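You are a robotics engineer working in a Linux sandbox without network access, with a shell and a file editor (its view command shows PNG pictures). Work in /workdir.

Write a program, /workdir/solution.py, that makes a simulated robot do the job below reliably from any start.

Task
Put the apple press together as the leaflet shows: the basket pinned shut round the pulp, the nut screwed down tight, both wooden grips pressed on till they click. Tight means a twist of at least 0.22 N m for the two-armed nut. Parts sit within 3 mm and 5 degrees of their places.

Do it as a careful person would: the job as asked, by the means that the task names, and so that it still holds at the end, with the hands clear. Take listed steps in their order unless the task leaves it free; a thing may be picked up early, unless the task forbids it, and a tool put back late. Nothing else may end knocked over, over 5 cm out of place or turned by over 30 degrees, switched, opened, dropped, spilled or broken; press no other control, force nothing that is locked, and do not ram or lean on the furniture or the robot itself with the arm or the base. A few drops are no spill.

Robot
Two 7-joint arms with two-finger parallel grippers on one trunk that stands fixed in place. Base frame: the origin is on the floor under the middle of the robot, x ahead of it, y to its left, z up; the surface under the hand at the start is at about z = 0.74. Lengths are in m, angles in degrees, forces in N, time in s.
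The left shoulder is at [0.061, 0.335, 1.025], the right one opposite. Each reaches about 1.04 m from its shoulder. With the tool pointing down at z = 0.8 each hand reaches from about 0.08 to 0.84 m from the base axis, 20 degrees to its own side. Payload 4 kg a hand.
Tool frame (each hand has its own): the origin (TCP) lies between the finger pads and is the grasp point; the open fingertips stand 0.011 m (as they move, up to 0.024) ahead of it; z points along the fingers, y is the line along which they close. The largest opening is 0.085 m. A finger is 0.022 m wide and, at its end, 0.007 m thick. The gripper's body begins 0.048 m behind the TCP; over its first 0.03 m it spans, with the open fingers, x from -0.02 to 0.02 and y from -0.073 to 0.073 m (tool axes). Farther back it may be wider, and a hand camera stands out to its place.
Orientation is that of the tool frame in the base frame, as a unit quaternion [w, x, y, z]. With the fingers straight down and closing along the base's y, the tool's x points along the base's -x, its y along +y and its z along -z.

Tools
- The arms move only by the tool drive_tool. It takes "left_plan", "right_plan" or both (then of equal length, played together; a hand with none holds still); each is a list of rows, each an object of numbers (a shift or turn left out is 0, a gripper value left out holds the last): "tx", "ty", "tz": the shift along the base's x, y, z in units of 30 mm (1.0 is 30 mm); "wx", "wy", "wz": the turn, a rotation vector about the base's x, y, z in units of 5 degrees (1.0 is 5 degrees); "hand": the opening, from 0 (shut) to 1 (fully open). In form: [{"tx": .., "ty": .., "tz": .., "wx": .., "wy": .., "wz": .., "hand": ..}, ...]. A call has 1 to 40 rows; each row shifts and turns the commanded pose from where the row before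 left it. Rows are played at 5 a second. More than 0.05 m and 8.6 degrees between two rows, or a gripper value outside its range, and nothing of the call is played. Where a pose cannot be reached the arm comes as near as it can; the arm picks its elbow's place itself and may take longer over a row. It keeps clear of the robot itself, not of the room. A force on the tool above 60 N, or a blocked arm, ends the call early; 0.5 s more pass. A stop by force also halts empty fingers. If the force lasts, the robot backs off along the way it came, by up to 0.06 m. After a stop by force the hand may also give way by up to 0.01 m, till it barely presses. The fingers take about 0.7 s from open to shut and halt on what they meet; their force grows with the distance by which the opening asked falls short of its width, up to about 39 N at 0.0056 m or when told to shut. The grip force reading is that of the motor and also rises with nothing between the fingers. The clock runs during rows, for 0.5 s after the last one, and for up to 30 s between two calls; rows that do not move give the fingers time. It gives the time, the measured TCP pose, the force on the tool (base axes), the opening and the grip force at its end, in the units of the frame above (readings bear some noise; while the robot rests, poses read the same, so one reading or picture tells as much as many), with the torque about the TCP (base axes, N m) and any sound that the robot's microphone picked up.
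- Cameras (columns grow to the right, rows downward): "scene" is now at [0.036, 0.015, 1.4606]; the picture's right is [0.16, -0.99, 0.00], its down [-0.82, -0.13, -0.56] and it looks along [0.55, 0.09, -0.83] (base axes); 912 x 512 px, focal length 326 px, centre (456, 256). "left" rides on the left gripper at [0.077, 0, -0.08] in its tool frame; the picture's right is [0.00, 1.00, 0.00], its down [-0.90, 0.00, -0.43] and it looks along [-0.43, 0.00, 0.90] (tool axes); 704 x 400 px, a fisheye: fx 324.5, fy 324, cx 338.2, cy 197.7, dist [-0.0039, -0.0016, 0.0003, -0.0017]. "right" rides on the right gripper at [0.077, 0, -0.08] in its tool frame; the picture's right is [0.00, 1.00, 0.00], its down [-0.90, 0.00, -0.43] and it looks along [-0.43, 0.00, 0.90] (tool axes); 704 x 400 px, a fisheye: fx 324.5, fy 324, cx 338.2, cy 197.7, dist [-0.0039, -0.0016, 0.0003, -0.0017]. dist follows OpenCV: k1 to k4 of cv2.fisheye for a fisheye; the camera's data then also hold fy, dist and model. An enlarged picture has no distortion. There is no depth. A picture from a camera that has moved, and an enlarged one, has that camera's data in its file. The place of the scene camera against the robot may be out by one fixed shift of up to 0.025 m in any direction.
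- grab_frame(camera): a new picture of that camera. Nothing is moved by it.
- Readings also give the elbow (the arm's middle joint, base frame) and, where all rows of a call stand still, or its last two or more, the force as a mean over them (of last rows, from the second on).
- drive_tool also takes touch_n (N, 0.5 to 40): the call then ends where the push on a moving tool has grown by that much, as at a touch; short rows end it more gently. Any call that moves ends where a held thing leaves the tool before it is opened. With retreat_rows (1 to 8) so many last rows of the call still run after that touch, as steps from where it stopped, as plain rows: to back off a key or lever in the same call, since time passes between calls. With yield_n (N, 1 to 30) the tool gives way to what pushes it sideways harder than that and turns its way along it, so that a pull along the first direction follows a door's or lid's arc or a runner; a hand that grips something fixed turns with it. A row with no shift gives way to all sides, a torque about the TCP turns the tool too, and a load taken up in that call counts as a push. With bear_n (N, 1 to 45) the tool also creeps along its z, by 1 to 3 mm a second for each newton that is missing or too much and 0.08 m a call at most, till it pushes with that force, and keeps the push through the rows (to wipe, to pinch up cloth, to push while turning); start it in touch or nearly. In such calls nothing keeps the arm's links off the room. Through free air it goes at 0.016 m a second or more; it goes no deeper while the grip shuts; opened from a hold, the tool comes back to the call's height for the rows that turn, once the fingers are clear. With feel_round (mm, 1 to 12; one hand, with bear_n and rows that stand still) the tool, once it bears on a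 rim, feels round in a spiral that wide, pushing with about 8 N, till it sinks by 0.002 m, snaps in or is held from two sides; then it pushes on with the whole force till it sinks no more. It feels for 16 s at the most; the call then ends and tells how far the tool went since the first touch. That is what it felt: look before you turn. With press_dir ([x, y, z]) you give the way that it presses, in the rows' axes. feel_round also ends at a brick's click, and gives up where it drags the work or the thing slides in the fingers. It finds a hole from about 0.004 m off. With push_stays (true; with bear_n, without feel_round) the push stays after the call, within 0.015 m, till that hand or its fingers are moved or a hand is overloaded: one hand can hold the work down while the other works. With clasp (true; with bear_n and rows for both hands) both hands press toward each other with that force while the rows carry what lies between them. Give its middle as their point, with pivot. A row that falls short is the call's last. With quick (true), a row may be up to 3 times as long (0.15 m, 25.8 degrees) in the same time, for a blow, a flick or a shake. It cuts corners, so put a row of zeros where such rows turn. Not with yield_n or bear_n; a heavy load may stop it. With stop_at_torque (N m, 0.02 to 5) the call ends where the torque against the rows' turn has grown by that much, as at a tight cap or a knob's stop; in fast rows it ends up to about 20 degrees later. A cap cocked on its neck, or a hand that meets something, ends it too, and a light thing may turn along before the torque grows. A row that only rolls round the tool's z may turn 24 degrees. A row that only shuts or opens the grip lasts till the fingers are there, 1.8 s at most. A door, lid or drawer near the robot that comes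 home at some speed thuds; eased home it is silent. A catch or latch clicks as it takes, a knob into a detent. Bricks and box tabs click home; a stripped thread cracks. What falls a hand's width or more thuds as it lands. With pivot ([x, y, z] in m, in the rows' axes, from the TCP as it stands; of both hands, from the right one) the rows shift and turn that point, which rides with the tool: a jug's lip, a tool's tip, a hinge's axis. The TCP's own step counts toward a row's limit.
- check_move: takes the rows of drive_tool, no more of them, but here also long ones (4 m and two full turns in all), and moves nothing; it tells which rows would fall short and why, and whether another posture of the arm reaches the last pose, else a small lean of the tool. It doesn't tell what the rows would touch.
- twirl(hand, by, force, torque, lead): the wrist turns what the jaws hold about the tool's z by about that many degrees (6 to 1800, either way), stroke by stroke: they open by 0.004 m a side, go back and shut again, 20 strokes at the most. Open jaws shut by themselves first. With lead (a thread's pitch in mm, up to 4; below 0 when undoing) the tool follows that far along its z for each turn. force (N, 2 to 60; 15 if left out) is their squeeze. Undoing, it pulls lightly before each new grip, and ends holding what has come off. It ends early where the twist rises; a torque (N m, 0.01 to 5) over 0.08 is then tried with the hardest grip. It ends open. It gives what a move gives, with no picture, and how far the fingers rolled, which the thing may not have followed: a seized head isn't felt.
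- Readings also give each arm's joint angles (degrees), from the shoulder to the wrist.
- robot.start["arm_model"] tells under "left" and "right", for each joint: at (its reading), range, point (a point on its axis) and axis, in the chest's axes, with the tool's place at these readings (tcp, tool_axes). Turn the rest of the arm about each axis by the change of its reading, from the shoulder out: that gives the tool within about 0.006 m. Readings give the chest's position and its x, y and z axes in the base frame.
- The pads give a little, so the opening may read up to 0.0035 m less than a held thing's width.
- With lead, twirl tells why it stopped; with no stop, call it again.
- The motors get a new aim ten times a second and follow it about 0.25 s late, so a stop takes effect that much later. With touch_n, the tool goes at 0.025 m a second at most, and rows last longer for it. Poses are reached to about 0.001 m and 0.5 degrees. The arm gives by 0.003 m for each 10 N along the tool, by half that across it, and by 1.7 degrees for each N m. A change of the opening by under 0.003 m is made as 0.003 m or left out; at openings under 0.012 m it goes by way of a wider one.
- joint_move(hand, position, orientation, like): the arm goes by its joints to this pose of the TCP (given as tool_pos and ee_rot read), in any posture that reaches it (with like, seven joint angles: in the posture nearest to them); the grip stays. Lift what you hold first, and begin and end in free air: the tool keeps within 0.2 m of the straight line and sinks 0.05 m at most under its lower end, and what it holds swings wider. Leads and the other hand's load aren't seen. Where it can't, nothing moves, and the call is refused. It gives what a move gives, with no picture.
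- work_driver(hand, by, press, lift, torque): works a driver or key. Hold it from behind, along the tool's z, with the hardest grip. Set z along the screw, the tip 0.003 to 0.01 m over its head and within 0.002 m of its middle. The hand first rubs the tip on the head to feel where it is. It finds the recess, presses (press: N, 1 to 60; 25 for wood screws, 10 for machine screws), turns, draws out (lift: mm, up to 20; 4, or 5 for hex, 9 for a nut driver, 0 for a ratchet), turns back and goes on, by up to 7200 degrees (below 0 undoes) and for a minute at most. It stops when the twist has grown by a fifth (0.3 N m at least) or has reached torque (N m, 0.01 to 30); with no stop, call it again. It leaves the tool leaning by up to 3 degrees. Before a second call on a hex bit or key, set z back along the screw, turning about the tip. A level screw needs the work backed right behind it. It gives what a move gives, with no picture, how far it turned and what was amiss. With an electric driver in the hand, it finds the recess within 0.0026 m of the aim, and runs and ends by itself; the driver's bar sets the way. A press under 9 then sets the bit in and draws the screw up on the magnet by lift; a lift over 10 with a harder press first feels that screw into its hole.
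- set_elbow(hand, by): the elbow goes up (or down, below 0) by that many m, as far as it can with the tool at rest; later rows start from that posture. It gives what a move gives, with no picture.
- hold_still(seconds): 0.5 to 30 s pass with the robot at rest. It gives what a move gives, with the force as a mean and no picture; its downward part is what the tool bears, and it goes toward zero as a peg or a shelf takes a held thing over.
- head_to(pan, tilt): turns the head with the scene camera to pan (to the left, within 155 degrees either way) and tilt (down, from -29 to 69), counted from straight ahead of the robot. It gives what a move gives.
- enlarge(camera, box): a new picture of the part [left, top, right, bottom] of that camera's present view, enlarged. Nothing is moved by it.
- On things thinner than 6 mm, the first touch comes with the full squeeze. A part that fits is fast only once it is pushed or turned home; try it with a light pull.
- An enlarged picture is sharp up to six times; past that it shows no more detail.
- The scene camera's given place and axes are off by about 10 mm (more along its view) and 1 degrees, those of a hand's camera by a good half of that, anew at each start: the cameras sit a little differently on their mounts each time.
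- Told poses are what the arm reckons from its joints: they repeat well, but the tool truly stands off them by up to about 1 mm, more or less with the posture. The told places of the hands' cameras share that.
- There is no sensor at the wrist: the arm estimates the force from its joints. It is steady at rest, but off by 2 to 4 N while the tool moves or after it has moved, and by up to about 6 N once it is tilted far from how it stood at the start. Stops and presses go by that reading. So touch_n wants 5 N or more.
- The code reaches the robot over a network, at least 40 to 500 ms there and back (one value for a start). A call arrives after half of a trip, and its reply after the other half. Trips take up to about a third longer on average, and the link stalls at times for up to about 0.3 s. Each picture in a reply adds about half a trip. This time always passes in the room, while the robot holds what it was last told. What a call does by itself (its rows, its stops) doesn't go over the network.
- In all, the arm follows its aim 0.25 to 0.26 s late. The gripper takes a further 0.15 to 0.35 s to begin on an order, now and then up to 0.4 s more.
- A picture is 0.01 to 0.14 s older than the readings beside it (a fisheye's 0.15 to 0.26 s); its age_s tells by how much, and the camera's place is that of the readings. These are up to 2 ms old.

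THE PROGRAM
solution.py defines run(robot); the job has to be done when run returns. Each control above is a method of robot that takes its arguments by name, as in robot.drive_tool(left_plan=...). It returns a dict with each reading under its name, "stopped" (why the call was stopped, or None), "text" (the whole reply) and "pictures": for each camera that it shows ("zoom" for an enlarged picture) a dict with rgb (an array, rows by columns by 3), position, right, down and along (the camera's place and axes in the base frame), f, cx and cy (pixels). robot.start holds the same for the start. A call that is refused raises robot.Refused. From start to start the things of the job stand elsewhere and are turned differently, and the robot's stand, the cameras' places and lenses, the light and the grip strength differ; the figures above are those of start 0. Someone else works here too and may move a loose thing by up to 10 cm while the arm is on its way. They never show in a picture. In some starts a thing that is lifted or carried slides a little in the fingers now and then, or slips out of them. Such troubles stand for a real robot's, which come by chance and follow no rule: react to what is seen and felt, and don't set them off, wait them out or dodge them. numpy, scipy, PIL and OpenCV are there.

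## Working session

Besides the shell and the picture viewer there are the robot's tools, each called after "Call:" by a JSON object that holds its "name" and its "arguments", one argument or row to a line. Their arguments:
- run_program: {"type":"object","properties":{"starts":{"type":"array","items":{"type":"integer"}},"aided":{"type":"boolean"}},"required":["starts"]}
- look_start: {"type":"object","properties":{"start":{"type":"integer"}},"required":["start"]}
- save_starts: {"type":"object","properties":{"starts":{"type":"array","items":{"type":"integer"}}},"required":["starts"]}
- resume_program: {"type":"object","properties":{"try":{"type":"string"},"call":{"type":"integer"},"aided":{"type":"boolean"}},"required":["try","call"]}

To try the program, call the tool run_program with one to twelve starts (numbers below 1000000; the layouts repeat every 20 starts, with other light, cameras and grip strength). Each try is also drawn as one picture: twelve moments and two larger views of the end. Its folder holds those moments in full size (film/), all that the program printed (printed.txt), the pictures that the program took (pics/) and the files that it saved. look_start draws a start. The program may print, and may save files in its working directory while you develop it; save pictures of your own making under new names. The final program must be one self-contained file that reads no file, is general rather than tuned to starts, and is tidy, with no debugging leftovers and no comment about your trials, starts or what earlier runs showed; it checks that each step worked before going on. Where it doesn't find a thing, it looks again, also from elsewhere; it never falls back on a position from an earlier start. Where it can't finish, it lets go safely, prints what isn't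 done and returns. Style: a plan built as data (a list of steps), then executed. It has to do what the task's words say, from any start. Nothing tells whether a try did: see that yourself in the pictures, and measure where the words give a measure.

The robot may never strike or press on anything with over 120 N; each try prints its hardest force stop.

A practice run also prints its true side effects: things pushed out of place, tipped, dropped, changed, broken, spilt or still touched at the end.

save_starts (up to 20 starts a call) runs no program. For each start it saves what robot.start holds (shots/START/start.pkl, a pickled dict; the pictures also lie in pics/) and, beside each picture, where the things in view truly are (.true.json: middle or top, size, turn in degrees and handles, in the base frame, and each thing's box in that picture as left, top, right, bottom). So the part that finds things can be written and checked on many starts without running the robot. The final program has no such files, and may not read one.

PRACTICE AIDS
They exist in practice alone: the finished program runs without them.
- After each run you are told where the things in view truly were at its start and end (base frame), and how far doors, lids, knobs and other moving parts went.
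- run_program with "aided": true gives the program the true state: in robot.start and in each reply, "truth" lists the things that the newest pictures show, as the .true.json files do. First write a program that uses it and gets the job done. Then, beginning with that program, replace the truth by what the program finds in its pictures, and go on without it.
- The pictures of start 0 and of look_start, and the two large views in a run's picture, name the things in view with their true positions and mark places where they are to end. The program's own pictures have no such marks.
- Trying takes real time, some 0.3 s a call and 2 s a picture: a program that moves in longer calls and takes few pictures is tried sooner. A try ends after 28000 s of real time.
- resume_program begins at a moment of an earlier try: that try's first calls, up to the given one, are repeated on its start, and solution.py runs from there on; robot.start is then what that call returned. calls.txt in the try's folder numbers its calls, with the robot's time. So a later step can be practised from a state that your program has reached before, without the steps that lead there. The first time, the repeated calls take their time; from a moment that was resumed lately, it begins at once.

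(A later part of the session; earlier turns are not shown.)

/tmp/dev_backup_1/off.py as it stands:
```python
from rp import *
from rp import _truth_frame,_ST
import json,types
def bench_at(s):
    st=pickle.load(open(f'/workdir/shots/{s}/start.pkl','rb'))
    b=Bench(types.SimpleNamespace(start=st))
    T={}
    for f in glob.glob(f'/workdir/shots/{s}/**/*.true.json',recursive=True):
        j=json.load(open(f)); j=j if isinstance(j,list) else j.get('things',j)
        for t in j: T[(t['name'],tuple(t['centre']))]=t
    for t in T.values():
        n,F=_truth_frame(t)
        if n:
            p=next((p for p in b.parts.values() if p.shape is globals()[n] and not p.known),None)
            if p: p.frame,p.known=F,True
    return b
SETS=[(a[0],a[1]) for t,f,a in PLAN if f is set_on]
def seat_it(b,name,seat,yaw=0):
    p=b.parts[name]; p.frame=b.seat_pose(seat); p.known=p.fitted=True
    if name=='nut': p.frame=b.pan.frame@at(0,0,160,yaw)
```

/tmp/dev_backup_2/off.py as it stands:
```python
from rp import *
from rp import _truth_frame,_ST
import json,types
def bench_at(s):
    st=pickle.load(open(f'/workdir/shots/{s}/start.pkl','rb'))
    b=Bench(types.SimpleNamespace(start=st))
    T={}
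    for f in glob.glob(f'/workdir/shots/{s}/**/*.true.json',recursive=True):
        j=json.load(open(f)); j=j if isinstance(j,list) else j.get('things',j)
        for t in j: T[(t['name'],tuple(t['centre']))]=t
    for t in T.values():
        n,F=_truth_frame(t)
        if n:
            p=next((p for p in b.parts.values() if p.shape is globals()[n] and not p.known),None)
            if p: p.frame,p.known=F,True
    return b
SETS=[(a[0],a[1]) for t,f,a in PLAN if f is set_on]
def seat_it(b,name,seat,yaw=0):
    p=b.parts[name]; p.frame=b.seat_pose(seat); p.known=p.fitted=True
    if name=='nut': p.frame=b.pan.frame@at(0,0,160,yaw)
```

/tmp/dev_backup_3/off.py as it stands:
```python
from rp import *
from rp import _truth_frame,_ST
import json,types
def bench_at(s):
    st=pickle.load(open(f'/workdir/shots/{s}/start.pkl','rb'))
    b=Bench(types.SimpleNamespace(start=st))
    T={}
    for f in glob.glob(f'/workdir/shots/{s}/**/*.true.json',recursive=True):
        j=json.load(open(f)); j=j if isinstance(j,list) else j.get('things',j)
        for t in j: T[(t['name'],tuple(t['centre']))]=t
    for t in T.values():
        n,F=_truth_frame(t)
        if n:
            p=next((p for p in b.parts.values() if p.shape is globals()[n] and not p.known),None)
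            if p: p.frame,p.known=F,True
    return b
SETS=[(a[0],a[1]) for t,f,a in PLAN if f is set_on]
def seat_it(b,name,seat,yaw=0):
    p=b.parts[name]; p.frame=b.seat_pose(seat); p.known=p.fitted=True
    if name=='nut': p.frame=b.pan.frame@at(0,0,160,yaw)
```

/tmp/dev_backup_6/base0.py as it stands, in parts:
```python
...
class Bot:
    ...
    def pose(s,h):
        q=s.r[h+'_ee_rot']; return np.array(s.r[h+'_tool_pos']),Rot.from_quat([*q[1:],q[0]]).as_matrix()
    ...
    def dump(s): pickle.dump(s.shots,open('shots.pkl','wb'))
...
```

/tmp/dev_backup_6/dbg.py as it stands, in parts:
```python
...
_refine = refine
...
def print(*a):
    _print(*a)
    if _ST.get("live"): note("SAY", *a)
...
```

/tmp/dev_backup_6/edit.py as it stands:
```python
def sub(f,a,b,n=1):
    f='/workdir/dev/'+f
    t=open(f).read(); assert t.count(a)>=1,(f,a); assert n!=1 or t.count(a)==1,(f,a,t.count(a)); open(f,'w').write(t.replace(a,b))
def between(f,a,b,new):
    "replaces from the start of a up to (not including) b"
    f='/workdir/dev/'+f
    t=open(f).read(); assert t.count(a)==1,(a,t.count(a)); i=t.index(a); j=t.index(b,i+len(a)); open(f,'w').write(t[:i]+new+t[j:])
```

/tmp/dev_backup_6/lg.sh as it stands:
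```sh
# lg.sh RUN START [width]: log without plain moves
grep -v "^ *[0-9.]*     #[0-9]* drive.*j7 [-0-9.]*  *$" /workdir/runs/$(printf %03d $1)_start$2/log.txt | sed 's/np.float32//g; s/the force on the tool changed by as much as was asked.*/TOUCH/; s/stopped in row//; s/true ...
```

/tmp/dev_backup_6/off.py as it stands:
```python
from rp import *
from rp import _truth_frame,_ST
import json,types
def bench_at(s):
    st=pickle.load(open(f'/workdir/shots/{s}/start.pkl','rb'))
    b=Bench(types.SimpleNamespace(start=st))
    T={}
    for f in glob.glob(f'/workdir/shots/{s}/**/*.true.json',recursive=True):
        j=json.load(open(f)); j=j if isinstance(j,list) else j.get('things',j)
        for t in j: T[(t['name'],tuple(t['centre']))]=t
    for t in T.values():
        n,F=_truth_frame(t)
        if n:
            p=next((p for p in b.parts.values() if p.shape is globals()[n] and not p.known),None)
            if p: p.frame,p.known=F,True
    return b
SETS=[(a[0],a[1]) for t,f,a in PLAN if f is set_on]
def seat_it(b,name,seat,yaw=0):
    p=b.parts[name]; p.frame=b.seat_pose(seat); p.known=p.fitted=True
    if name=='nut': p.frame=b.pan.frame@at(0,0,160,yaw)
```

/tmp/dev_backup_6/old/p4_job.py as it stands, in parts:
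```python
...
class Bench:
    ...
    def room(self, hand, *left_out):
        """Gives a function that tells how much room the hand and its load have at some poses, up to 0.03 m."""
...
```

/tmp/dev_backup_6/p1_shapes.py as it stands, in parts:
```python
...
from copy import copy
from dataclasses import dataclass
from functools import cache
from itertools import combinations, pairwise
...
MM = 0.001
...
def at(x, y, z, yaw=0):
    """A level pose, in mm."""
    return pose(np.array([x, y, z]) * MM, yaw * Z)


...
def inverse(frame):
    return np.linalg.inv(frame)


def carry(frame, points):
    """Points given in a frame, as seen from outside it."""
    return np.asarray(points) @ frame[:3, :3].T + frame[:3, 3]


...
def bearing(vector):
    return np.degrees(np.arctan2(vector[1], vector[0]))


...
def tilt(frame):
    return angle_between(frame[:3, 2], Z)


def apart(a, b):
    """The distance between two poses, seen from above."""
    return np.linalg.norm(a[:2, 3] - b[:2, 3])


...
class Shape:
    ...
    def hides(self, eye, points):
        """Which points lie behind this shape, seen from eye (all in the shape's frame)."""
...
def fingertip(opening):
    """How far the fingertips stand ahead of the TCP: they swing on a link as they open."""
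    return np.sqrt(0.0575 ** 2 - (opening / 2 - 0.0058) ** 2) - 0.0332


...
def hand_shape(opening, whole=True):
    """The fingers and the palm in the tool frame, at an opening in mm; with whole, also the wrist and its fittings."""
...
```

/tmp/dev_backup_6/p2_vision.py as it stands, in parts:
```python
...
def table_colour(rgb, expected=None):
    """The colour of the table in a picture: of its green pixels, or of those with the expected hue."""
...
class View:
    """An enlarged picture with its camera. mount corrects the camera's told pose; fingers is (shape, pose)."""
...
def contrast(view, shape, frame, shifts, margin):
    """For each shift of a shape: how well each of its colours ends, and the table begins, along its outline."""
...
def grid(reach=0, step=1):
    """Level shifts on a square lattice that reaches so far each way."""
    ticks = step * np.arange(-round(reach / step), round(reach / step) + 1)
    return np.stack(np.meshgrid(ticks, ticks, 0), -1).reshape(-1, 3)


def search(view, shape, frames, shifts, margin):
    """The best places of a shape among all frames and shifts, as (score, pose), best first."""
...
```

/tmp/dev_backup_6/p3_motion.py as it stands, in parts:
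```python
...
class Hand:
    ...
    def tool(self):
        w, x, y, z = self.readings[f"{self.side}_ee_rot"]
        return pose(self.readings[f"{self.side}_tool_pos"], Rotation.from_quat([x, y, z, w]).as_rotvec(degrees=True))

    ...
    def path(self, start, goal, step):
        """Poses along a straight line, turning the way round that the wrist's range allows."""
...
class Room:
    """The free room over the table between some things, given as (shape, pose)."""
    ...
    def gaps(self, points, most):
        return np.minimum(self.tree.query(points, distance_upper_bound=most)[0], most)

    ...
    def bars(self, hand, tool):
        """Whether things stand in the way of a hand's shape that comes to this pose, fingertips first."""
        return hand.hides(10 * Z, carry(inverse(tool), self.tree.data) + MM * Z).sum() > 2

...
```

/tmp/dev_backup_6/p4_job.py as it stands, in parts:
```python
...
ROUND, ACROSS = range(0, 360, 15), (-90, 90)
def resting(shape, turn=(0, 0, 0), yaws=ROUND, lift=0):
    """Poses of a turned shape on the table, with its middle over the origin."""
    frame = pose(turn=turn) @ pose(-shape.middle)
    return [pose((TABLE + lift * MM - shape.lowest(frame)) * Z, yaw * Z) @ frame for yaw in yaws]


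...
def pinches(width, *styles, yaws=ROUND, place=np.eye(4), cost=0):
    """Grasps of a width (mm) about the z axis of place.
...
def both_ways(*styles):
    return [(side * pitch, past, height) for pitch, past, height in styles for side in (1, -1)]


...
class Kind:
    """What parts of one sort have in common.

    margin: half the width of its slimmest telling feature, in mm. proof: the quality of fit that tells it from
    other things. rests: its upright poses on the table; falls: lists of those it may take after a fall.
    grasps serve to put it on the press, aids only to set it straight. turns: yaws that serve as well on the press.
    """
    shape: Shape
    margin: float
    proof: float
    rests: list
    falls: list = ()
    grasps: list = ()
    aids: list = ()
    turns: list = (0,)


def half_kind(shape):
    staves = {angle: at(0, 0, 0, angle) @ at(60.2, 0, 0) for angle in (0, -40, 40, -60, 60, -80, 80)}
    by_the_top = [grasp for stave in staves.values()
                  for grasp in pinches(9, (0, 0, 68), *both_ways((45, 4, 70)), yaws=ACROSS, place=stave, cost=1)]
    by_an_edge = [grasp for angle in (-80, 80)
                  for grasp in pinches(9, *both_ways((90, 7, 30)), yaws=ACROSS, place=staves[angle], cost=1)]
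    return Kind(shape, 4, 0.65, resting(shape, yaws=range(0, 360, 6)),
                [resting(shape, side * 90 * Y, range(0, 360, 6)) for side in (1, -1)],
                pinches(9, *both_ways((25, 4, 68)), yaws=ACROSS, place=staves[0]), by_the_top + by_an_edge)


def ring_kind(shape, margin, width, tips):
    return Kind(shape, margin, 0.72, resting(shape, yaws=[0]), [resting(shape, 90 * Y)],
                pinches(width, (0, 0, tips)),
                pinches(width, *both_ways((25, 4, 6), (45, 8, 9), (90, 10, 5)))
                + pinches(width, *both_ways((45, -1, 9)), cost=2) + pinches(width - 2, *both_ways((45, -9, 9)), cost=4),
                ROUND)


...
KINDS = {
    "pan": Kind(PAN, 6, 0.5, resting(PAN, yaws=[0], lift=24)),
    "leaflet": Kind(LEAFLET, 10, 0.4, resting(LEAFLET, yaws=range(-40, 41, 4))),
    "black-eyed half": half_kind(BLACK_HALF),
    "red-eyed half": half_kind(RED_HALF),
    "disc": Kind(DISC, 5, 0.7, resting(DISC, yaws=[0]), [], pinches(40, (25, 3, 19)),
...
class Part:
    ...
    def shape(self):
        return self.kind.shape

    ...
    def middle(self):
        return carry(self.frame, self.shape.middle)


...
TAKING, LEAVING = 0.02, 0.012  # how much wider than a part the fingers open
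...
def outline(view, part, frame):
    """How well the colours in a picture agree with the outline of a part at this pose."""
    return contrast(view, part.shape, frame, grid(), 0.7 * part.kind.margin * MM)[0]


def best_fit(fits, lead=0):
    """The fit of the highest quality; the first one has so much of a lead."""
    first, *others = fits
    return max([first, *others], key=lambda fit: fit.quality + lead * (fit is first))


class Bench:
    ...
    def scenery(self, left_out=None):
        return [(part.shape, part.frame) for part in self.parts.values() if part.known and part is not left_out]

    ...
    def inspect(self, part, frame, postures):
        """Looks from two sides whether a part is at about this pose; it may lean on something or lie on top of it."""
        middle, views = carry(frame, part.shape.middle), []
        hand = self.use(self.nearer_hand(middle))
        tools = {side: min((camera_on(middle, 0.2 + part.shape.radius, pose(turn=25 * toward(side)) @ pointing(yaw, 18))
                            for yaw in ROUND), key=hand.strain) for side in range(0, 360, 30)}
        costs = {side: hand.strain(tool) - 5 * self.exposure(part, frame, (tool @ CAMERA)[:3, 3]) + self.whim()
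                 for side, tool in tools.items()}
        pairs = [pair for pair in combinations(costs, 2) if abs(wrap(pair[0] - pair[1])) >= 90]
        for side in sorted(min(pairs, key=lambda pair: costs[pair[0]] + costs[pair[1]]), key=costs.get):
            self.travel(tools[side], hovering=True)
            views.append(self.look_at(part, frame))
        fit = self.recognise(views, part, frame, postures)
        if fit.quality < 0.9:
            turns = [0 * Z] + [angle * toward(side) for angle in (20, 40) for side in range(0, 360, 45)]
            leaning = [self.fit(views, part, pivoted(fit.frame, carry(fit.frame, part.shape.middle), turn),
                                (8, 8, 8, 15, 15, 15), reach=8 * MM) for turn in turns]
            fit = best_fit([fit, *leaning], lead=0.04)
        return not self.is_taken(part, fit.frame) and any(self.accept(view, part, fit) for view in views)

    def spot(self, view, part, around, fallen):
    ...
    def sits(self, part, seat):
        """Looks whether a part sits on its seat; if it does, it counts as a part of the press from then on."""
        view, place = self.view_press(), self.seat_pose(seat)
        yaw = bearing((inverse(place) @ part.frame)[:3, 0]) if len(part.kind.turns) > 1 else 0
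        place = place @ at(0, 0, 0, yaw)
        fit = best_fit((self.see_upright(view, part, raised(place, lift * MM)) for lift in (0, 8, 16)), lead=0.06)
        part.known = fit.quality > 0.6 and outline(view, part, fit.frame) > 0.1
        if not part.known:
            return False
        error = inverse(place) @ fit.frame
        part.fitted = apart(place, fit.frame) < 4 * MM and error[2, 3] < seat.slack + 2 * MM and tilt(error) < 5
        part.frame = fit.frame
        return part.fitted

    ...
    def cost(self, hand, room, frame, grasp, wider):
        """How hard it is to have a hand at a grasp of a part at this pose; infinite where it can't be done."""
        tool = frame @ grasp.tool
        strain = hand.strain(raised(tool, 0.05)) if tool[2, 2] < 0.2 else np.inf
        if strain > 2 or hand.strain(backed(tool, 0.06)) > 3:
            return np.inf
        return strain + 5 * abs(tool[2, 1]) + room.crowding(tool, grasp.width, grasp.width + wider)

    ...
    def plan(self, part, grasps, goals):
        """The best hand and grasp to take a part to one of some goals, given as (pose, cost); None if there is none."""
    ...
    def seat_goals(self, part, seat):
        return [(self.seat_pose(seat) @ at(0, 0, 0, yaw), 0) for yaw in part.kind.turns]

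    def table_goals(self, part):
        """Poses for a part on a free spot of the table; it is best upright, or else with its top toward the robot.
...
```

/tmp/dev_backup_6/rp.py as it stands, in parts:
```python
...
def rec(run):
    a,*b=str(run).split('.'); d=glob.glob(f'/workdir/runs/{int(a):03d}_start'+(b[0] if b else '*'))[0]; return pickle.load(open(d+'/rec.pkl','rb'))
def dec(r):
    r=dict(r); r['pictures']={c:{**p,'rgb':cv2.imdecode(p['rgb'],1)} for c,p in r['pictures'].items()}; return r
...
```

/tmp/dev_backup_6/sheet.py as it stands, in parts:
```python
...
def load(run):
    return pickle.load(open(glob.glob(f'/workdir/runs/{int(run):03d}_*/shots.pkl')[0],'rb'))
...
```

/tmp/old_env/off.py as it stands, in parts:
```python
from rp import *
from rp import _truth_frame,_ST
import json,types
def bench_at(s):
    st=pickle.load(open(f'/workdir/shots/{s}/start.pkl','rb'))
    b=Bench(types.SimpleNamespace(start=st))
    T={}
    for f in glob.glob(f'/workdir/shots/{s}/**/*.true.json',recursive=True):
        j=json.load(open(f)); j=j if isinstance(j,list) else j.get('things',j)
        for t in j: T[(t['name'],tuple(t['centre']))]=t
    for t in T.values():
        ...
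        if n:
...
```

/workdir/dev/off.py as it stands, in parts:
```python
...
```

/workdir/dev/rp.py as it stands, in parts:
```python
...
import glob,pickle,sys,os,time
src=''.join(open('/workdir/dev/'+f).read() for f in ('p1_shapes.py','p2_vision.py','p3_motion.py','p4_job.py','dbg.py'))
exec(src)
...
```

```bash
cd /workdir/dev; cat t11.py; echo ----; cat t40.py; echo ----; cat t42.py; echo ---; sh lg.sh 25 43 230 | grep -v "fit #\|evidence" | sed -n 20,110p
```

```text
from off import *
import sys
rng=np.random.default_rng(0)
for target in sys.argv[1:]:
  for fi in range(len(KINDS[target].falls)):
    out=[]
    for s in range(0,20,1):
        b=bench_at(s)
        for name,seat in SETS:
            if name==target: break
            seat_it(b,name,seat,s*37)
        p=b.parts[name]; room=Room(b.scenery(p))
        while True:
            k=rng.random(); xy=p.middle[:2]*k+b.pan.frame[:2,3]*(1-k)+rng.normal(0,.04,2)
            F=pose((*xy,0),rng.uniform(0,360)*Z*(len(p.kind.falls[fi])>1))@p.kind.falls[fi][0]
            if room.gaps(carry(F,p.shape.cloud),.02).min()>.003 and apart(pose((*xy,0)),b.pan.frame)>.1: break
        p.frame=F; t0=time.time(); r=''
        for _ in range(3):
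            c=b.plan(p,p.kind.grasps,b.seat_goals(p,seat))
            if c: r+='D%s%.0f'%(c[0].side[0],180-tilt(c[1].tool)); break
            G=b.table_goals(p); c=b.plan(p,[*p.kind.grasps,*p.kind.aids],G)
            if not c: r+='NONE'; break
            h,g=c; room=Room(b.scenery(p)); p.frame=min(G,key=lambda x:x[1]+b.cost(h,room,x[0],g,LEAVING))[0]; r+='a%.0f>%.0f,'%(180-tilt(g.tool),tilt(p.frame))
        out.append('%s(r%.0f %.0fs)'%(r,apart(pose((*xy,0)),b.pan.frame)*1000,time.time()-t0))
    print(target,fi,' '.join(out))
----
# Monte Carlo: pins lying in the gutter / near the pan; plan, then judge with dense geometry
from off import *
from multiprocessing import Pool
DENSE={}; WHAT=[]
def dense(shape):
    if id(shape) not in DENSE: DENSE[id(shape)]=cover(shape.quads,(1 if shape is not LEAFLET else 4)*MM)
    return DENSE[id(shape)]
def boxes(opening):
    gap,tip=opening/2,fingertip(opening*MM)/MM; B=[((-20,20),(-40,40),(-80,-48))]
    for s in (-1,1):
        B+=[((-11,11),(s*gap,s*(gap+7)),(tip-20,tip)),((-13,13),(s*gap,s*(gap+15)),(tip-38,tip-18)),((-19,19),(s*gap,s*(gap+33)),(tip-62,tip-38)),((-19,19),(s*20,s*(62+.28*gap)),(-80,tip-62))]
    B+=[((-40,40),(-45,45),(-140,-78)),((40,97),(-20,20),(-115,-82)),((40,100),(-62,62),(-190,-125)),((-55,-40),(-22,22),(-140,-83))]
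    return np.sort(np.array(B,float),2)
def short(b,p,goal,opening):
    "how far before the goal the hand first touches (mm)"
    worst=-9; what=None
    for s,F in b.scenery(p):
        if np.linalg.norm(carry(F,s.middle)-goal[:3,3])>s.radius+.25: continue
        q=carry(inverse(goal)@F,dense(s))/MM
        for i,((x0,x1),(y0,y1),(z0,z1)) in enumerate(boxes(opening/MM)):
            m=(q[:,0]>x0)&(q[:,0]<x1)&(q[:,1]>y0)&(q[:,1]<y1)&(q[:,2]>z0-50)&(q[:,2]<z1)
            if m.any() and z1-q[m,2].min()>worst:
                worst=z1-q[m,2].min(); deep=np.minimum(np.minimum(q[m,0]-x0,x1-q[m,0]),np.minimum(q[m,1]-y0,y1-q[m,1])).max()
                what=([n for n,x in globals().items() if x is s and n.isupper()][0][:5],'palm pad f2 f3 f4 pad f2 f3 f4 wrist cam mount plate'.split()[i],'at' if (q[m,2]>z0).any() else 'way','%d/%.0f'%(worst,deep))
    (x0,x1),(y0,y1),(z0,z1)=boxes(opening/MM)[1]; low=min(carry(goal,np.array([x,s*y,z1])*MM)[2] for x in (x0,x1) for y in (y0,y1) for s in (1,-1))
    if (TABLE-low)/MM/max(-goal[2,2],.05)>worst: worst=(TABLE-low)/MM/max(-goal[2,2],.05); what=('table','%d'%worst)
    WHAT.append(what) if worst>=3 else None
    return worst
PD=cover(PIN.quads,1*MM)/MM
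def inside(P):
    r=np.hypot(P[:,0],P[:,1]); z=P[:,2]
    return ((r<64)|((r<65.7)&(z>44)&(z<57))|((r>87)&(r<92)&(z<42.8))).any()
def gutter_pose(rng):
    while True:
        r,phi=rng.uniform(66,80),rng.choice([rng.uniform(10,45),rng.uniform(45,90)])*rng.choice([1,-1])
        for slope in np.arange(0,45,1.):
            F=at(r,0,0,np.sign(phi)*90-phi)@pose(turn=-(90+slope)*Y)@at(0,0,-54); P=carry(F,PD*MM)/MM; dz=30-P[:,2].min(); P[:,2]+=dz
            if not inside(P): break
        else: continue
        if slope<8 or slope>30: continue
        return at(0,0,dz,-rng.uniform(30,150))@F,slope
def case(a):
    mode,i=a; rng=np.random.default_rng(i); b=bench_at(i%20)
    for name,seat in SETS[:2]: seat_it(b,name,seat)
    p=b.parts['first pin']; seat=SETS[2][1]; room=Room(b.scenery(p)); info=0
    if mode=='gutter': F,info=gutter_pose(rng); F=b.pan.frame@F
    elif mode=='head': F=b.pan.frame@at(0,0,0,rng.choice([rng.uniform(30,75),rng.uniform(105,150)]))@at(rng.uniform(73.5,79.5),0,84)@pose(turn=180*Y)
    else:
        while True:
            lo,hi=(98,135) if mode=='near' else (135,260)
            info=rng.uniform(lo,hi); az=rng.uniform(20,160) if mode!='right' else rng.uniform(200,340)
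            if mode=='pulp': info=rng.uniform(15,48)
            F=pose(b.pan.frame[:3,3]*(1,1,0)+info*MM*toward(az)+(mode=='pulp')*.09*Z,rng.uniform(0,360)*Z)@resting(PIN,90*Y,[0])[0]
            P=carry(F,PIN.cloud)
            if mode=='pulp':
                rr=np.linalg.norm(P[:,:2]-b.pan.frame[:2,3],axis=1)
                if rr.min()>.008 and rr.max()<.0565: break
            elif room.gaps(P,.02).min()>.002 and P[:,0].min()>.28: break
    d=inverse(b.pan.frame)@F; mid=carry(d,PIN.middle); info='r%.0f/az%.0f/ax%.0f/t%.0f'%(np.linalg.norm(mid[:2])/MM,bearing(mid),wrap(bearing(d[:3,2])-bearing(mid)),tilt(F))
    p.frame,p.known=F,True; out=''; WHAT.clear()
    for b.setbacks in range(1,6):
        c=choose(b,p,seat)
        if not c:
            out+='N'
            if out.endswith('NN'): break
            continue
        h,g=c; goal=F@g.tool; goal=raised(goal,max(-headroom(goal,g.width),0))
        d=short(b,p,goal,g.width+getattr(g,'play',TAKING))
        if d<3: return out+'+',info,round(g.width*1000),round(180-tilt(g.tool)),round(d,1),WHAT[:1]
        out+='m'; b.misses.append(goal)
    return out,info,0,0,0,WHAT[:1]
def choose(b,p,seat):
    G=[*p.kind.grasps,*p.kind.aids]
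    if 'TIGHT' in globals(): G+=[replace(g,play=TIGHT,cost=g.cost+2) for g in G]
    return b.plan(p,p.kind.grasps,b.seat_goals(p,seat)) or b.plan(p,G,b.table_goals(p))
IDS=range(80)
exec(os.environ.get('X',''))
if __name__=='__main__':
    from collections import Counter
    with Pool(os.cpu_count()) as P:
        for mode in sys.argv[1:]:
            t0=time.time(); R=P.map(case,[(mode,i) for i in IDS],2)
            print(mode,'ok %d/80'%sum(r[0].endswith('+') for r in R),dict(Counter(r[0] for r in R)),'|',dict(Counter(r[2:4] for r in R if r[2])),'| fails',' '.join(sorted(r[1] for r in R if not r[2])),'%.0fs'%(time.time()-t0))
            print('    first misses:',' '.join(':'.join(r[5][0]) for r in R if r[5]))
----
import glob,re,sys,numpy as np
for run in sys.argv[1:]:
  for d in sorted(glob.glob(f'/workdir/runs/{run}_start*')):
    L=open(d+'/log.txt').read().split('\n'); pan=None; ev=[]
    for l in L:
        m=re.search(r'fit #\d+ PAN q (\S+) \[ *(\S+) +(\S+) +(\S+) *\] yaw (\S+)',l)
        if m and float(m[1])>.55: pan=(float(m[2]),float(m[3]),float(m[5]))
        if 'CHAOS' in l: ev.append(['',''])
        m=re.search(r'TRUTH brass-headed pin \[ *(\S+) +(\S+) +(\S+) *\] tilt (\S+) yaw (\S+)',l)
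        if m and ev and len(ev[-1][0])<1:
            x,y,z=map(float,m.groups()[:3]); r=np.hypot(x-pan[0],y-pan[1]); az=(np.degrees(np.arctan2(y-pan[1],x-pan[0]))-pan[2]+180)%360-180
            if not(abs(z-771)<2 and m[4]=='0'): ev[-1][0]='r%.0f az%.0f z%.0f t%s'%(r,az,z-740,m[4])
        if 'SAY' in l and ev:
            for k,c in (('nowhere','N'),("can't get",'G'),('missed','m'),('stopped','s'),('OK','+'),('FAILED','!'),('TIME','!'),("isn't where",'w')):
                if k in l: ev[-1][1]+=c
    print(d[-11:],' | '.join(' '.join(e) for e in ev))
---
 156.2   > plan black-eyed half ('left', 'pitch 90', 'wrist -7', 'strain 0.00') cpu 0.2
 167.9     #80 drive l [610.1 353.8 819.8] yaw 174.8 lean 0.6 F [0.1, 1.6, -0.5] w 0.0292 j7 11.4 {'touch_n': 6} 
 169.3   > see_load True [-9.11 62.18 30.5 ] cpu 1.0
 180.7     #85 drive l [566.4 256.2 811.8] yaw 35.7 lean 10.9 F [0.5, 1.1, 1.7] w 0.0068 j7 113.1 {'touch_n': 6} 
 181.9       TRUTH basket half with black eyes [518. 300. 776.] tilt 90 yaw 126.0 foot 0.729
 212.9   > inspect black-eyed half True [518.88 299.17 773.71] tilt 90 cpu 7.2
 212.9   > plan black-eyed half None cpu 0.0
 212.9   > plan black-eyed half ('left', 'pitch 45', 'wrist 49', 'strain 0.07') cpu 0.1
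 230.8     #103 drive l [515.1 229.6 815.1] yaw -144.3 lean 44.5 F [-0.1, -0.2, 0.5] w 0.0284 j7 -77.1 {'touch_n': 6} 
 232.2   > see_load True [-2.11 61.77 87.28] cpu 0.3
 234.4       TRUTH basket half with black eyes [520. 298. 787.] tilt 90 yaw 126.0 foot 0.731
 240.8       TRUTH basket half with black eyes [519. 301. 803.] tilt 1 yaw 9.0 foot 0.759
 243.5       TRUTH basket half with black eyes [519. 300. 783.] tilt 0 yaw 8.0 foot 0.74
 243.5     #108 drive l [461.8 263.1 826. ] yaw 84.5 lean 45.3 F [0.8, 1.4, 0.2] w 0.0068 j7 38.1 {'touch_n': 6} [" 11 (left hand): TOUCH
 273.4   > inspect black-eyed half True [518.04 301.37 782.4 ] tilt 0 cpu 6.4
 273.4   > plan black-eyed half ('left', 'pitch 25', 'wrist 8', 'strain 0.00') cpu 0.0
 288.1     #127 drive l [519.5 333.2 829.4] yaw -172.4 lean 25.1 F [0.2, 0.9, 1.6] w 0.0288 j7 11.7 {'touch_n': 6} 
 289.5   > see_load True [58.57 -6.87 90.03] cpu 0.6
 299.2   > see_load True [60.27 -2.59 94.24] cpu 0.7
 307.1     #135 drive l [608.3  77.7 869.5] yaw 76.2 lean 22.7 F [2.9, 0.7, -0.2] w 0.0092 j7 69.3 {'touch_n': 6} [" 25 (left hand): TOUCH
 307.1   > see_load True [59.68 -0.99 93.3 ] cpu 0.9
 309.3   > see_load True [59.93 -1.65 93.68] cpu 0.2
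 313.4     #141 drive l [607.8  78.3 863.7] yaw 77.6 lean 22.9 F [1.1, 0.6, 0.3] w 0.0092 j7 66.8 {'touch_n': 7} [" 8 (left hand): TOUCH
 313.4   > see_load True [59.76 -1.39 93.25] cpu 0.6
 315.3       TRUTH basket half with black eyes [578.  89. 813.] tilt 0 yaw -107.0 foot 0.77
 323.0   > sits black-eyed half True [-0.35  0.29 -0.34] tilt 0.2 cpu 0.9
 323.0 STEP set_on ('red-eyed half',) 0 call 147
 323.0   > plan red-eyed half ('right', 'pitch 25', 'wrist 20', 'strain 0.21') cpu 0.0
 340.3     #153 drive r [319.  269.6 829.5] yaw -93.4 lean 24.9 F [2.2, -2.0, -0.8] w 0.0288 j7 -7.9 {'touch_n': 6} 
 341.5   > see_load True [58.38  6.18 91.37] cpu 0.2
 348.7   > see_load True [58.22  6.07 91.57] cpu 0.3
 359.1     #161 drive r [491.7 108.5 859.7] yaw -107.0 lean 24.8 F [2.4, -2.8, 1.2] w 0.0096 j7 5.5 {'touch_n': 6} 
 359.1   > see_load True [58.42  6.14 90.78] cpu 0.2
 360.6       TRUTH basket half with red eyes [523. 106. 813.] tilt 0 yaw 74.0 foot 0.77
 365.9   > sits red-eyed half True [-1.38 -0.44 -0.15] tilt 0.9 cpu 1.1
 365.9 STEP set_on ('first pin',) 0 call 167
 365.9   > plan first pin ('left', 'pitch 0', 'wrist 1', 'strain 0.07') cpu 0.4
 381.2     #173 drive l [412.3 479.4 803. ] yaw -159.2 lean 0.3 F [0.4, 0.7, 1.7] w 0.0348 j7 31.9 {'touch_n': 6} 
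 382.6   > see_load True [ 0.25 -0.55 58.79] cpu 0.2
 392.8   > see_load True [ 0.31  1.08 58.86] cpu 0.2
 399.5     #181 drive l [527.7  19.5 869.6] yaw 73.3 lean 0.5 F [-1.0, 2.2, 1.2] w 0.0148 j7 74.5 {'touch_n': 6} [" 21 (left hand): TOUCH
 399.5   > see_load True [ 0.27  1.05 58.17] cpu 0.2
 400.9       TRUTH brass-headed pin [528.  20. 838.] tilt 0 yaw 179.0 foot 0.811
 406.7   > sits first pin True [-0.11  1.15 -0.72] tilt 0.5 cpu 0.8
 406.7 STEP set_on ('second pin',) 0 call 187
 406.7   > plan second pin ('left', 'pitch 0', 'wrist 3', 'strain 0.00') cpu 0.2
 414.0 SAY Setback: the second pin isn't where it was.
 414.0 STEP set_on ('second pin',) 1 call 190
 429.1   > inspect second holder False [626.7  366.83 757.76] tilt 0 cpu 0.8
 437.1   > inspect second holder True [638.47 379.96 758.27] tilt 0 cpu 0.8
 437.1   > plan second pin ('left', 'pitch 0', 'wrist -44', 'strain 0.02') cpu 0.2
 449.7     #210 drive l [638.8 380.7 802.9] yaw 139.0 lean 0.1 F [-0.2, 1.0, 0.3] w 0.0352 j7 53.5 {'touch_n': 6} 
 451.1   > see_load True [-0.35  0.69 58.38] cpu 0.2
 458.1   > see_load True [ 0.15  1.12 58.81] cpu 0.3
 464.9     #218 drive l [572.4 174.7 870.1] yaw 89.0 lean 0.9 F [-0.5, 1.9, 1.5] w 0.0148 j7 72.8 {'touch_n': 6} [" 21 (left hand): TOUCH
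 464.9   > see_load True [ 0.29  0.75 58.83] cpu 0.2
 466.6       TRUTH brass-headed pin [572. 175. 838.] tilt 0 yaw -131.0 foot 0.811
 472.5   > sits second pin True [0.32 2.21 0.96] tilt 2.9 cpu 1.1
 472.5 STEP set_on ('disc',) 0 call 224
 472.5   > plan disc ('right', 'pitch 25', 'wrist 49', 'strain 0.05') cpu 0.2
 484.1       TRUTH cassia jar [ 883. -435.  795.] tilt 0 yaw -102.0 foot 0.74
 488.7     #230 drive r [ 618.  -109.7  779.7] yaw -109.2 lean 25.0 F [1.7, -1.4, -1.8] w 0.0604 j7 33.9 {'touch_n': 6} 
 490.6   > see_load True [-1.29 -7.36 39.14] cpu 0.3
 499.2   > see_load True [-0.92 -6.49 38.72] cpu 0.2
 509.7     #238 drive r [543.9  96.1 869.7] yaw -166.4 lean 24.8 F [0.6, -3.1, -1.2] w 0.038 j7 -63.6 {'touch_n': 6} [" 40 (right hand): TOUCH
 509.7   > see_load True [-1.03 -6.61 40.1 ] cpu 0.2
 511.2       TRUTH pressing disc [550.  98. 846.] tilt 0 yaw -166.0 foot 0.83
 516.1   > sits disc True [ 0.47 -0.55 -2.79] tilt 0.5 cpu 1.3
 516.1 STEP set_on ('first spacer',) 0 call 244
 516.1   > plan first spacer ('left', 'pitch 0', 'wrist -7', 'strain 0.41') cpu 0.2
 534.6     #250 drive l [488.4 -62.2 762. ] yaw 127.7 lean 0.1 F [-1.0, 1.1, 1.0] w 0.0704 j7 7.4 {'touch_n': 6} 
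 536.5   > see_load True [-0.15  0.44 21.74] cpu 0.2
 544.6   > see_load True [-0.52  0.13 21.78] cpu 0.3
 552.7     #258 drive l [550.3  96.9 884.6] yaw 163.8 lean 0.2 F [-1.2, 1.9, 1.1] w 0.0484 j7 -6.3 {'touch_n': 6} [" 28 (left hand): TOUCH
 552.7   > see_load True [-0.44  0.14 21.94] cpu 0.3
 554.3       TRUTH dark spacer block [551.  97. 870.] tilt 0 yaw -33.0 foot 0.862
 559.5   > sits first spacer True [-0.43 -0.01  0.52] tilt 1.9 cpu 1.2
 559.5 STEP set_on ('second spacer',) 0 call 264
 559.5   > plan second spacer ('right', 'pitch 0', 'wrist -7', 'strain 0.12') cpu 0.2
 572.7       TRUTH dark spacer block [490. -81. 747.] tilt 0 yaw -62.0 foot 0.74
 575.7     #270 drive r [ 404.8 -107.   762.6] yaw -154.3 lean 0.1 F [1.3, -1.7, -0.4] w 0.0704 j7 -27.9 {'touch_n': 6} 
 581.5 SAY Setback: the fingers missed the second spacer.
 581.5 STEP set_on ('second spacer',) 1 call 273
 596.6   > inspect second spacer True [489.84 -80.91 748.21] tilt 0 cpu 1.0
 596.6   > plan second spacer ('left', 'pitch 0', 'wrist 14', 'strain 0.54') cpu 0.1
 613.8     #291 drive l [489.5 -81.  762.8] yaw 151.8 lean 0.3 F [-0.9, 2.0, 1.3] w 0.0704 j7 -13.1 {'touch_n': 6} 
 615.5   > see_load True [ 0.01 -0.03 22.32] cpu 0.2
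 623.4   > see_load True [ 0.12 -0.01 22.37] cpu 0.2
 630.7     #299 drive l [550.2  97.7 899.9] yaw 148.5 lean 0.1 F [-1.3, 1.5, 1.6] w 0.05 j7 8.3 {'touch_n': 6} [" 24 (left hand): TOUCH
 630.7   > see_load True [ 0.04  0.04 22.13] cpu 0.2
 632.1       TRUTH dark spacer block [551.  98. 885.] tilt 0 yaw -66.0 foot 0.877
```

```bash
cd /workdir/dev; cat > t51.py <<'E'
# how much worse does a half fit the wrong way up?
from rp import *
import re
from multiprocessing import Pool
OVER=at(0,0,85)@pose(turn=180*X)
def view_at(R,S,n):
    name,k,r=R[n-1]; side=k['camera']
    q=next(x[2] for x in R[:n][::-1] if side+'_tool_pos' in x[2])
    w,x,y,z=q[side+'_ee_rot']; T=pose(q[side+'_tool_pos'],Rotation.from_quat([x,y,z,w]).as_rotvec(degrees=True))
    p=dec(r)['pictures']['zoom']
    return View(p,S['mounts'][side],table_colour(p['rgb'],S['tables'][side]),(hand_shape(round(q[side+'_grip_width']/MM),False),T))
def one(d):
    st,R=pickle.load(open(d+'/rec.pkl','rb')); S=pickle.load(open(d+'/states.pkl','rb'))[-1]
    best={}
    for l in open(d+'/log.txt'):
        m=re.search(r'fit #(\d+) (\w+_HALF) q (\S+) \[ *(\S+) +(\S+) +(\S+) *\] yaw (\S+) tilt (\S+)',l)
        if m and float(m[8])<2 and float(m[3])>.65:
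            k=(int(m[1]),m[2])
            if k not in best or float(m[3])>float(best[k][3]): best[k]=m
    out=[]
    for (n,s),m in best.items():
        if R[n-1][0]!='enlarge': continue
        F=at(*map(float,m.groups()[3:7])); v=view_at(R,S,n); sh=globals()[s]
        held=v.fingers[0] is hand_shape(9,False) or v.fingers[0] is hand_shape(8,False) or v.fingers[0] is hand_shape(7,False) or v.fingers[0] is hand_shape(10,False)
        if held: continue
        a,b=(_refine([v],sh,G,(6,6,1.5,4,4,10)).quality for G in (F,F@OVER))
        c,e=(contrast(v,sh,G,grid(),.7*4*MM)[0] for G in (F,F@OVER))
        out.append((os.path.basename(d),n,s,F[2,3]>.76,np.linalg.norm(v.eye-carry(F,sh.middle)),a,b,c,e))
    return out
from rp import _refine
if __name__=='__main__':
    D=[d for r in sys.argv[1:] for d in sorted(glob.glob(f'/workdir/runs/{r}_start*')) if os.path.exists(d+'/states.pkl')]
    with Pool(2) as P: O=sum(P.map(one,D),[])
    pickle.dump(O,open('/tmp/t51.pkl','wb'))
    for s in ('BLACK_HALF','RED_HALF'):
        for seated in (0,1):
            for near in (1,0):
                L=[o for o in O if o[2]==s and o[3]==seated and (o[4]<.3)==near]
                if not L: continue
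                dq=np.array([o[5]-o[6] for o in L]); dc=np.array([o[7]/o[8] for o in L])
                print(s,'seated' if seated else 'table','near' if near else 'far',len(L),'dq',np.percentile(dq,[0,5,25,50,100]).round(3).tolist(),'contrast ratio',np.percentile(dc,[0,5,25,50,100]).round(2).tolist())
E
time python t51.py 025 026 027 032
```

```text
BLACK_HALF table near 57 dq [-0.083, -0.049, -0.025, -0.004, 0.098] contrast ratio [1.08, 1.16, 1.29, 1.38, 2.1]
BLACK_HALF table far 53 dq [-0.019, -0.004, 0.025, 0.046, 0.198] contrast ratio [1.06, 1.08, 1.15, 1.26, 2.44]
BLACK_HALF seated near 31 dq [0.08, 0.09, 0.119, 0.141, 0.188] contrast ratio [1.6, 1.68, 1.73, 2.08, 2.83]
BLACK_HALF seated far 17 dq [0.099, 0.108, 0.137, 0.152, 0.199] contrast ratio [1.66, 1.67, 1.85, 2.16, 2.88]
RED_HALF table near 52 dq [-0.066, -0.051, -0.032, -0.01, 0.099] contrast ratio [1.5, 1.53, 1.68, 1.76, 2.41]
RED_HALF table far 52 dq [-0.001, 0.018, 0.046, 0.072, 0.265] contrast ratio [1.55, 1.79, 2.14, 2.4, 3.72]
RED_HALF seated near 26 dq [0.107, 0.111, 0.125, 0.152, 0.223] contrast ratio [1.32, 1.45, 1.57, 1.66, 2.24]
RED_HALF seated far 22 dq [0.109, 0.117, 0.156, 0.169, 0.212] contrast ratio [1.26, 1.32, 1.45, 1.62, 1.96]
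real	1m48.512s
user	3m17.105s
sys	0m6.716s
```

```bash
cd /workdir/dev; python - <<'E'
from edit import *
sub('p4_job.py','''    grasps serve to put it on the press, aids only to set it straight. turns: yaws that serve as well on the press.
    """''','''    grasps serve to put it on the press, aids only to set it straight. turns: yaws that serve as well on the press.
    flips: changes of its pose after which it looks much the same but is the wrong way up.
    """''')
sub('p4_job.py','''    turns: list = (0,)
''','''    turns: list = (0,)
    flips: list = ()
''')
between('p4_job.py','def half_kind(shape):','def ring_kind','''def half_kind(shape):
    flip = at(0, 0, 85) @ pose(turn=180 * X)
    staves = {angle: at(0, 0, 0, angle) @ at(60.2, 0, 0) for angle in (0, -40, 40, -60, 60, -80, 80)}
    by_an_end = [grasp for stave in staves.values() for place in (stave, flip @ stave)
                 for grasp in pinches(9, (0, 0, 68), *both_ways((45, 4, 70)), yaws=ACROSS, place=place, cost=1)]
    by_an_edge = [grasp for angle in (-80, 80)
                  for grasp in pinches(9, *both_ways((90, 7, 30)), yaws=ACROSS, place=staves[angle], cost=1)]
    return Kind(shape, 4, 0.65, resting(shape, yaws=range(0, 360, 6)),
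                [resting(shape, side * 90 * Y, range(0, 360, 6)) for side in (1, -1)],
                pinches(9, *both_ways((25, 4, 68)), yaws=ACROSS, place=staves[0]), by_an_end + by_an_edge, flips=[flip])


''')
sub('p4_job.py','''def best_fit(fits, lead=0):''','''def right_way_up(views, part, fit):
    """A fit, flipped if the colours along the part's outline agree better with the pictures that way."""
    frames = [fit.frame, *(fit.frame @ flip for flip in part.kind.flips)]
    return replace(fit, frame=max(frames, key=lambda frame: sum(outline(view, part, frame) for view in views)))


def best_fit(fits, lead=0):''')
sub('p4_job.py','''            fit = best_fit([fit, *leaning], lead=0.04)
''','''            fit = best_fit([fit, *leaning], lead=0.04)
        fit = right_way_up(views, part, fit)
''')
sub('p4_job.py','''        part.known = fit.quality > 0.6 and outline''','''        fit = right_way_up([view], part, fit)
        part.known = fit.quality > 0.6 and outline''')
sub('p1_shapes.py','from dataclasses import dataclass\n','from dataclasses import dataclass, replace\n')
E
cat > t52.py <<'E'
from off import *
import sys
rng=np.random.default_rng(0)
for target in ("black-eyed half","red-eyed half"):
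  K=KINDS[target]
  for label,rest in (('over',K.rests[0]@K.flips[0]),('f0',K.falls[0][0]),('f1',K.falls[1][0])):
    if label not in sys.argv[1:]: continue
    out=[]
    for s in range(0,20,1):
        b=bench_at(s)
        for name,seat in SETS:
            if name==target: break
            seat_it(b,name,seat,s*37)
        p=b.parts[name]; room=Room(b.scenery(p))
        while True:
            k=rng.random(); xy=p.middle[:2]*k+b.pan.frame[:2,3]*(1-k)+rng.normal(0,.06,2)
            F=pose((*xy,0),rng.uniform(0,360)*Z)@rest
            if room.gaps(carry(F,p.shape.cloud),.02).min()>.003 and apart(pose((*xy,0)),b.pan.frame)>.1 and xy[0]>.33: break
        p.frame=F; t0=time.time(); r=''
        for _ in range(6):
            c=b.plan(p,p.kind.grasps,b.seat_goals(p,seat))
            if c: r+='D'; break
            G=b.table_goals(p); c=b.plan(p,[*p.kind.grasps,*p.kind.aids],G)
            if not c: r+='NONE'; break
            h,g=c; room=Room(b.scenery(p)); p.frame=min(G,key=lambda x:x[1]+b.cost(h,room,x[0],g,LEAVING))[0]
            loc=g.tool[:3,3]; r+='s%.0fp%.0f>%s,'%(abs(bearing(loc)),180-tilt(g.tool),'U' if tilt(p.frame)<10 else 'arch' if p.frame[2,0]>.5 else 'cradle')
        out.append('%s(%.0fs)'%(r,time.time()-t0))
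    print(target,label,' '.join(out))
E
time python t52.py over f0 f1
```

```text
black-eyed half over s92p135>cradle,s92p45>U,D(1s) s92p135>cradle,s92p45>U,D(2s) s68p135>arch,s68p45>U,D(2s) s68p135>arch,s64p90>arch,s68p45>U,D(4s) s68p135>arch,s68p45>U,D(2s) s92p135>cradle,s92p45>U,D(2s) s92p135>cradle,s92p45>U,D(3s) s92p135>cradle,s92p45>U,D(2s) s92p135>cradle,s92p45>U,D(2s) s68p135>arch,s68p45>U,D(3s) s68p135>arch,s68p45>U,D(3s) s48p135>arch,s68p45>U,D(2s) s92p135>cradle,s92p45>U,D(2s) s92p135>cradle,s92p45>U,D(2s) s92p135>cradle,s92p45>U,D(2s) s92p135>cradle,s92p45>U,D(2s) s68p135>arch,s68p45>U,D(2s) s92p135>cradle,s92p45>U,D(3s) s68p135>arch,s68p45>U,D(4s) s92p135>cradle,s92p45>U,D(3s)
black-eyed half f0 s96p90>cradle,s92p45>U,D(2s) s92p45>U,D(1s) s96p90>cradle,s92p45>U,s6p25>U,D(3s) s92p45>U,D(1s) s92p45>U,D(1s) s96p90>cradle,s92p45>U,D(2s) s92p45>U,D(1s) s96p90>cradle,s92p45>U,D(2s) s96p90>cradle,s92p45>U,D(2s) s96p90>cradle,s92p45>U,D(2s) s92p45>U,D(1s) s96p90>cradle,s92p45>U,D(2s) s96p90>cradle,s92p45>U,D(3s) s96p90>cradle,s92p45>U,D(2s) s96p90>cradle,s92p45>U,D(2s) s96p90>cradle,s92p45>U,D(1s) s96p90>cradle,s92p45>U,D(2s) s92p45>U,D(1s) s96p90>cradle,s92p45>U,D(3s) s92p45>U,D(1s)
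black-eyed half f1 s64p90>arch,s68p45>U,D(2s) s68p45>U,D(1s) s64p90>arch,s48p45>U,D(2s) s48p45>U,D(1s) s64p90>arch,s68p45>U,D(2s) s68p45>U,D(1s) s64p90>arch,s68p45>U,D(3s) s48p45>U,D(1s) s64p90>arch,s68p45>U,D(3s) s68p45>U,D(2s) s68p45>U,D(1s) s28p45>U,D(1s) s68p45>U,D(1s) s68p45>U,D(1s) s64p90>arch,s68p45>U,D(2s) s68p45>U,D(1s) s64p90>arch,s68p45>U,D(2s) s64p90>arch,s68p45>U,D(2s) s28p45>U,D(1s) s64p90>arch,s64p90>arch,s48p45>U,D(3s)
red-eyed half over s72p135>cradle,s92p45>U,D(3s) s92p135>cradle,s92p45>U,D(3s) s68p135>arch,s68p45>U,D(4s) s72p135>cradle,s92p45>U,D(4s) s92p135>cradle,s92p45>U,D(3s) s92p135>cradle,s92p45>U,D(2s) s92p135>cradle,s92p45>U,D(3s) s92p135>cradle,s92p45>U,D(3s) s68p135>arch,s48p45>U,D(3s) s92p135>cradle,s92p45>U,D(3s) s92p135>cradle,s92p45>U,s6p25>U,s6p25>U,D(4s) s92p135>cradle,s92p45>U,D(2s) s92p135>cradle,s92p45>U,D(2s) s68p135>arch,s64p90>arch,s68p45>U,D(4s) s92p135>cradle,s92p45>U,D(3s) s92p135>cradle,s92p45>U,D(2s) s92p135>cradle,s92p45>U,D(3s) s92p135>cradle,s92p45>U,D(3s) s68p135>arch,s68p45>U,D(3s) s92p135>cradle,s96p90>cradle,s96p90>cradle,s92p45>U,D(4s)
red-eyed half f0 s96p90>cradle,s92p45>U,D(2s) s92p45>U,D(1s) s92p45>U,D(1s) s96p90>cradle,s92p45>U,D(2s) s96p90>cradle,s92p45>U,D(2s) s92p45>U,D(1s) s96p90>cradle,s92p45>U,D(2s) s72p45>U,D(1s) s92p45>U,D(1s) s96p90>cradle,s92p45>U,D(2s) s96p90>cradle,s92p45>U,D(1s) s96p90>cradle,s92p45>U,D(2s) s92p45>U,D(1s) s92p45>U,D(1s) s92p45>U,D(1s) s92p45>U,D(1s) s92p45>U,D(1s) s92p45>U,D(1s) s92p45>U,s6p25>U,D(2s) s96p90>cradle,s92p45>U,D(2s)
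red-eyed half f1 s68p45>U,D(1s) s68p45>U,D(1s) s68p45>U,D(1s) s68p45>U,s6p25>U,s6p25>U,D(4s) s64p90>arch,s48p45>U,D(2s) s68p45>U,D(1s) s68p45>U,D(1s) s68p45>U,D(1s) s64p90>arch,s48p45>U,D(2s) s68p45>U,D(1s) s64p90>arch,s68p45>U,s0p0>U,s6p25>U,D(3s) s48p45>U,D(1s) s64p90>arch,s68p45>U,D(2s) s68p45>U,D(1s) s28p45>U,D(1s) s28p45>U,D(1s) s68p45>U,D(1s) s68p45>U,D(2s) s68p45>U,D(1s) s28p45>U,D(1s)
real	3m59.481s
user	7m33.889s
sys	0m0.593s
```

```bash
cd /workdir/dev; cat > t53.py <<'E'
from off import *
for target in ("black-eyed half","red-eyed half"):
    K=KINDS[target]; room=Room([(K.shape,np.eye(4))]); t0=time.time()
    print(target)
    for g in [*K.grasps,*K.aids]:
        h=hand_shape(round((g.width+TAKING)/MM)); P=room.tree.data
        m=h.hides(10*Z,carry(inverse(g.tool),P)+MM*Z)
        if m.sum(): 
            tip=carry(g.tool,fingertip(g.width)*Z)
            eye=(np.linalg.norm(P[m][:,:2],axis=1)>.068).sum()
            print('  at %4.0f z%3.0f'%(bearing(tip),tip[2]/MM),'dir',g.tool[:3,2].round(1),'hits',m.sum(),'eye',eye,'minz %.0f'%((carry(inverse(g.tool),P[m])[:,2].min()-fingertip(g.width+TAKING))/MM))
    print(len(K.aids),time.time()-t0)
E
python t53.py | awk '!/at +-/' | sort | uniq -c | head -60; python t53.py | awk '!/at +-/' | uniq | head -70 | cut -c1-90 | grep -v "^$" | head -0
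```

```text
      2   at   40 z 17 dir [-0.  0.  1.] hits 1 eye 0 minz -1016
      2   at   40 z 17 dir [0. 0. 1.] hits 1 eye 0 minz -1016
      2   at   60 z 17 dir [-0.  0.  1.] hits 1 eye 0 minz -1016
      2   at   60 z 17 dir [0. 0. 1.] hits 1 eye 0 minz -1016
      2   at   76 z 70 dir [ 0.7 -0.1 -0.7] hits 4 eye 4 minz -12
      2   at   80 z 17 dir [-0.  0.  1.] hits 1 eye 0 minz -1016
      2   at   80 z 17 dir [0. 0. 1.] hits 1 eye 0 minz -1016
      1   at   80 z 68 dir [ 0. -0. -1.] hits 2 eye 2 minz -4
      1   at   80 z 68 dir [-0.  0. -1.] hits 2 eye 2 minz -4
      2   at   87 z 30 dir [-1.   0.2  0. ] hits 120 eye 0 minz -70
      2   at   87 z 30 dir [-1.   0.2 -0. ] hits 120 eye 0 minz -70
      1 92 0.06224703788757324
      1 92 0.08637380599975586
      1 black-eyed half
      1 red-eyed half
```

```bash
cd /workdir/dev; cat > t53.py <<'E'
from off import *
from collections import Counter
for target in ("black-eyed half","red-eyed half","disc","first pin","nut","first spacer","washer","first grip"):
    K=KINDS[target]; room=Room([(K.shape,np.eye(4))]); t0=time.time(); C=Counter()
    for i,g in enumerate([*K.grasps,*K.aids]):
        h=hand_shape(round((g.width+TAKING)/MM))
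        if room.bars(h,g.tool):
            tip=carry(g.tool,fingertip(g.width)*Z)
            C['G' if i<len(K.grasps) else 'A',round(g.width/MM),round(tip[2]/MM),round(180-tilt(g.tool))]+=1
    print(target,len(K.grasps)+len(K.aids),dict(C),'%.2f'%(time.time()-t0))
E
python t53.py
```

```text
black-eyed half 96 {('A', 9, 30, 90): 4} 0.10
red-eyed half 96 {('A', 9, 70, 45): 4, ('A', 9, 30, 90): 4} 0.07
disc 96 {} 0.11
first pin 754 {} 0.39
nut 22 {} 0.07
first spacer 264 {} 0.17
washer 264 {} 0.14
first grip 298 {} 0.17
```

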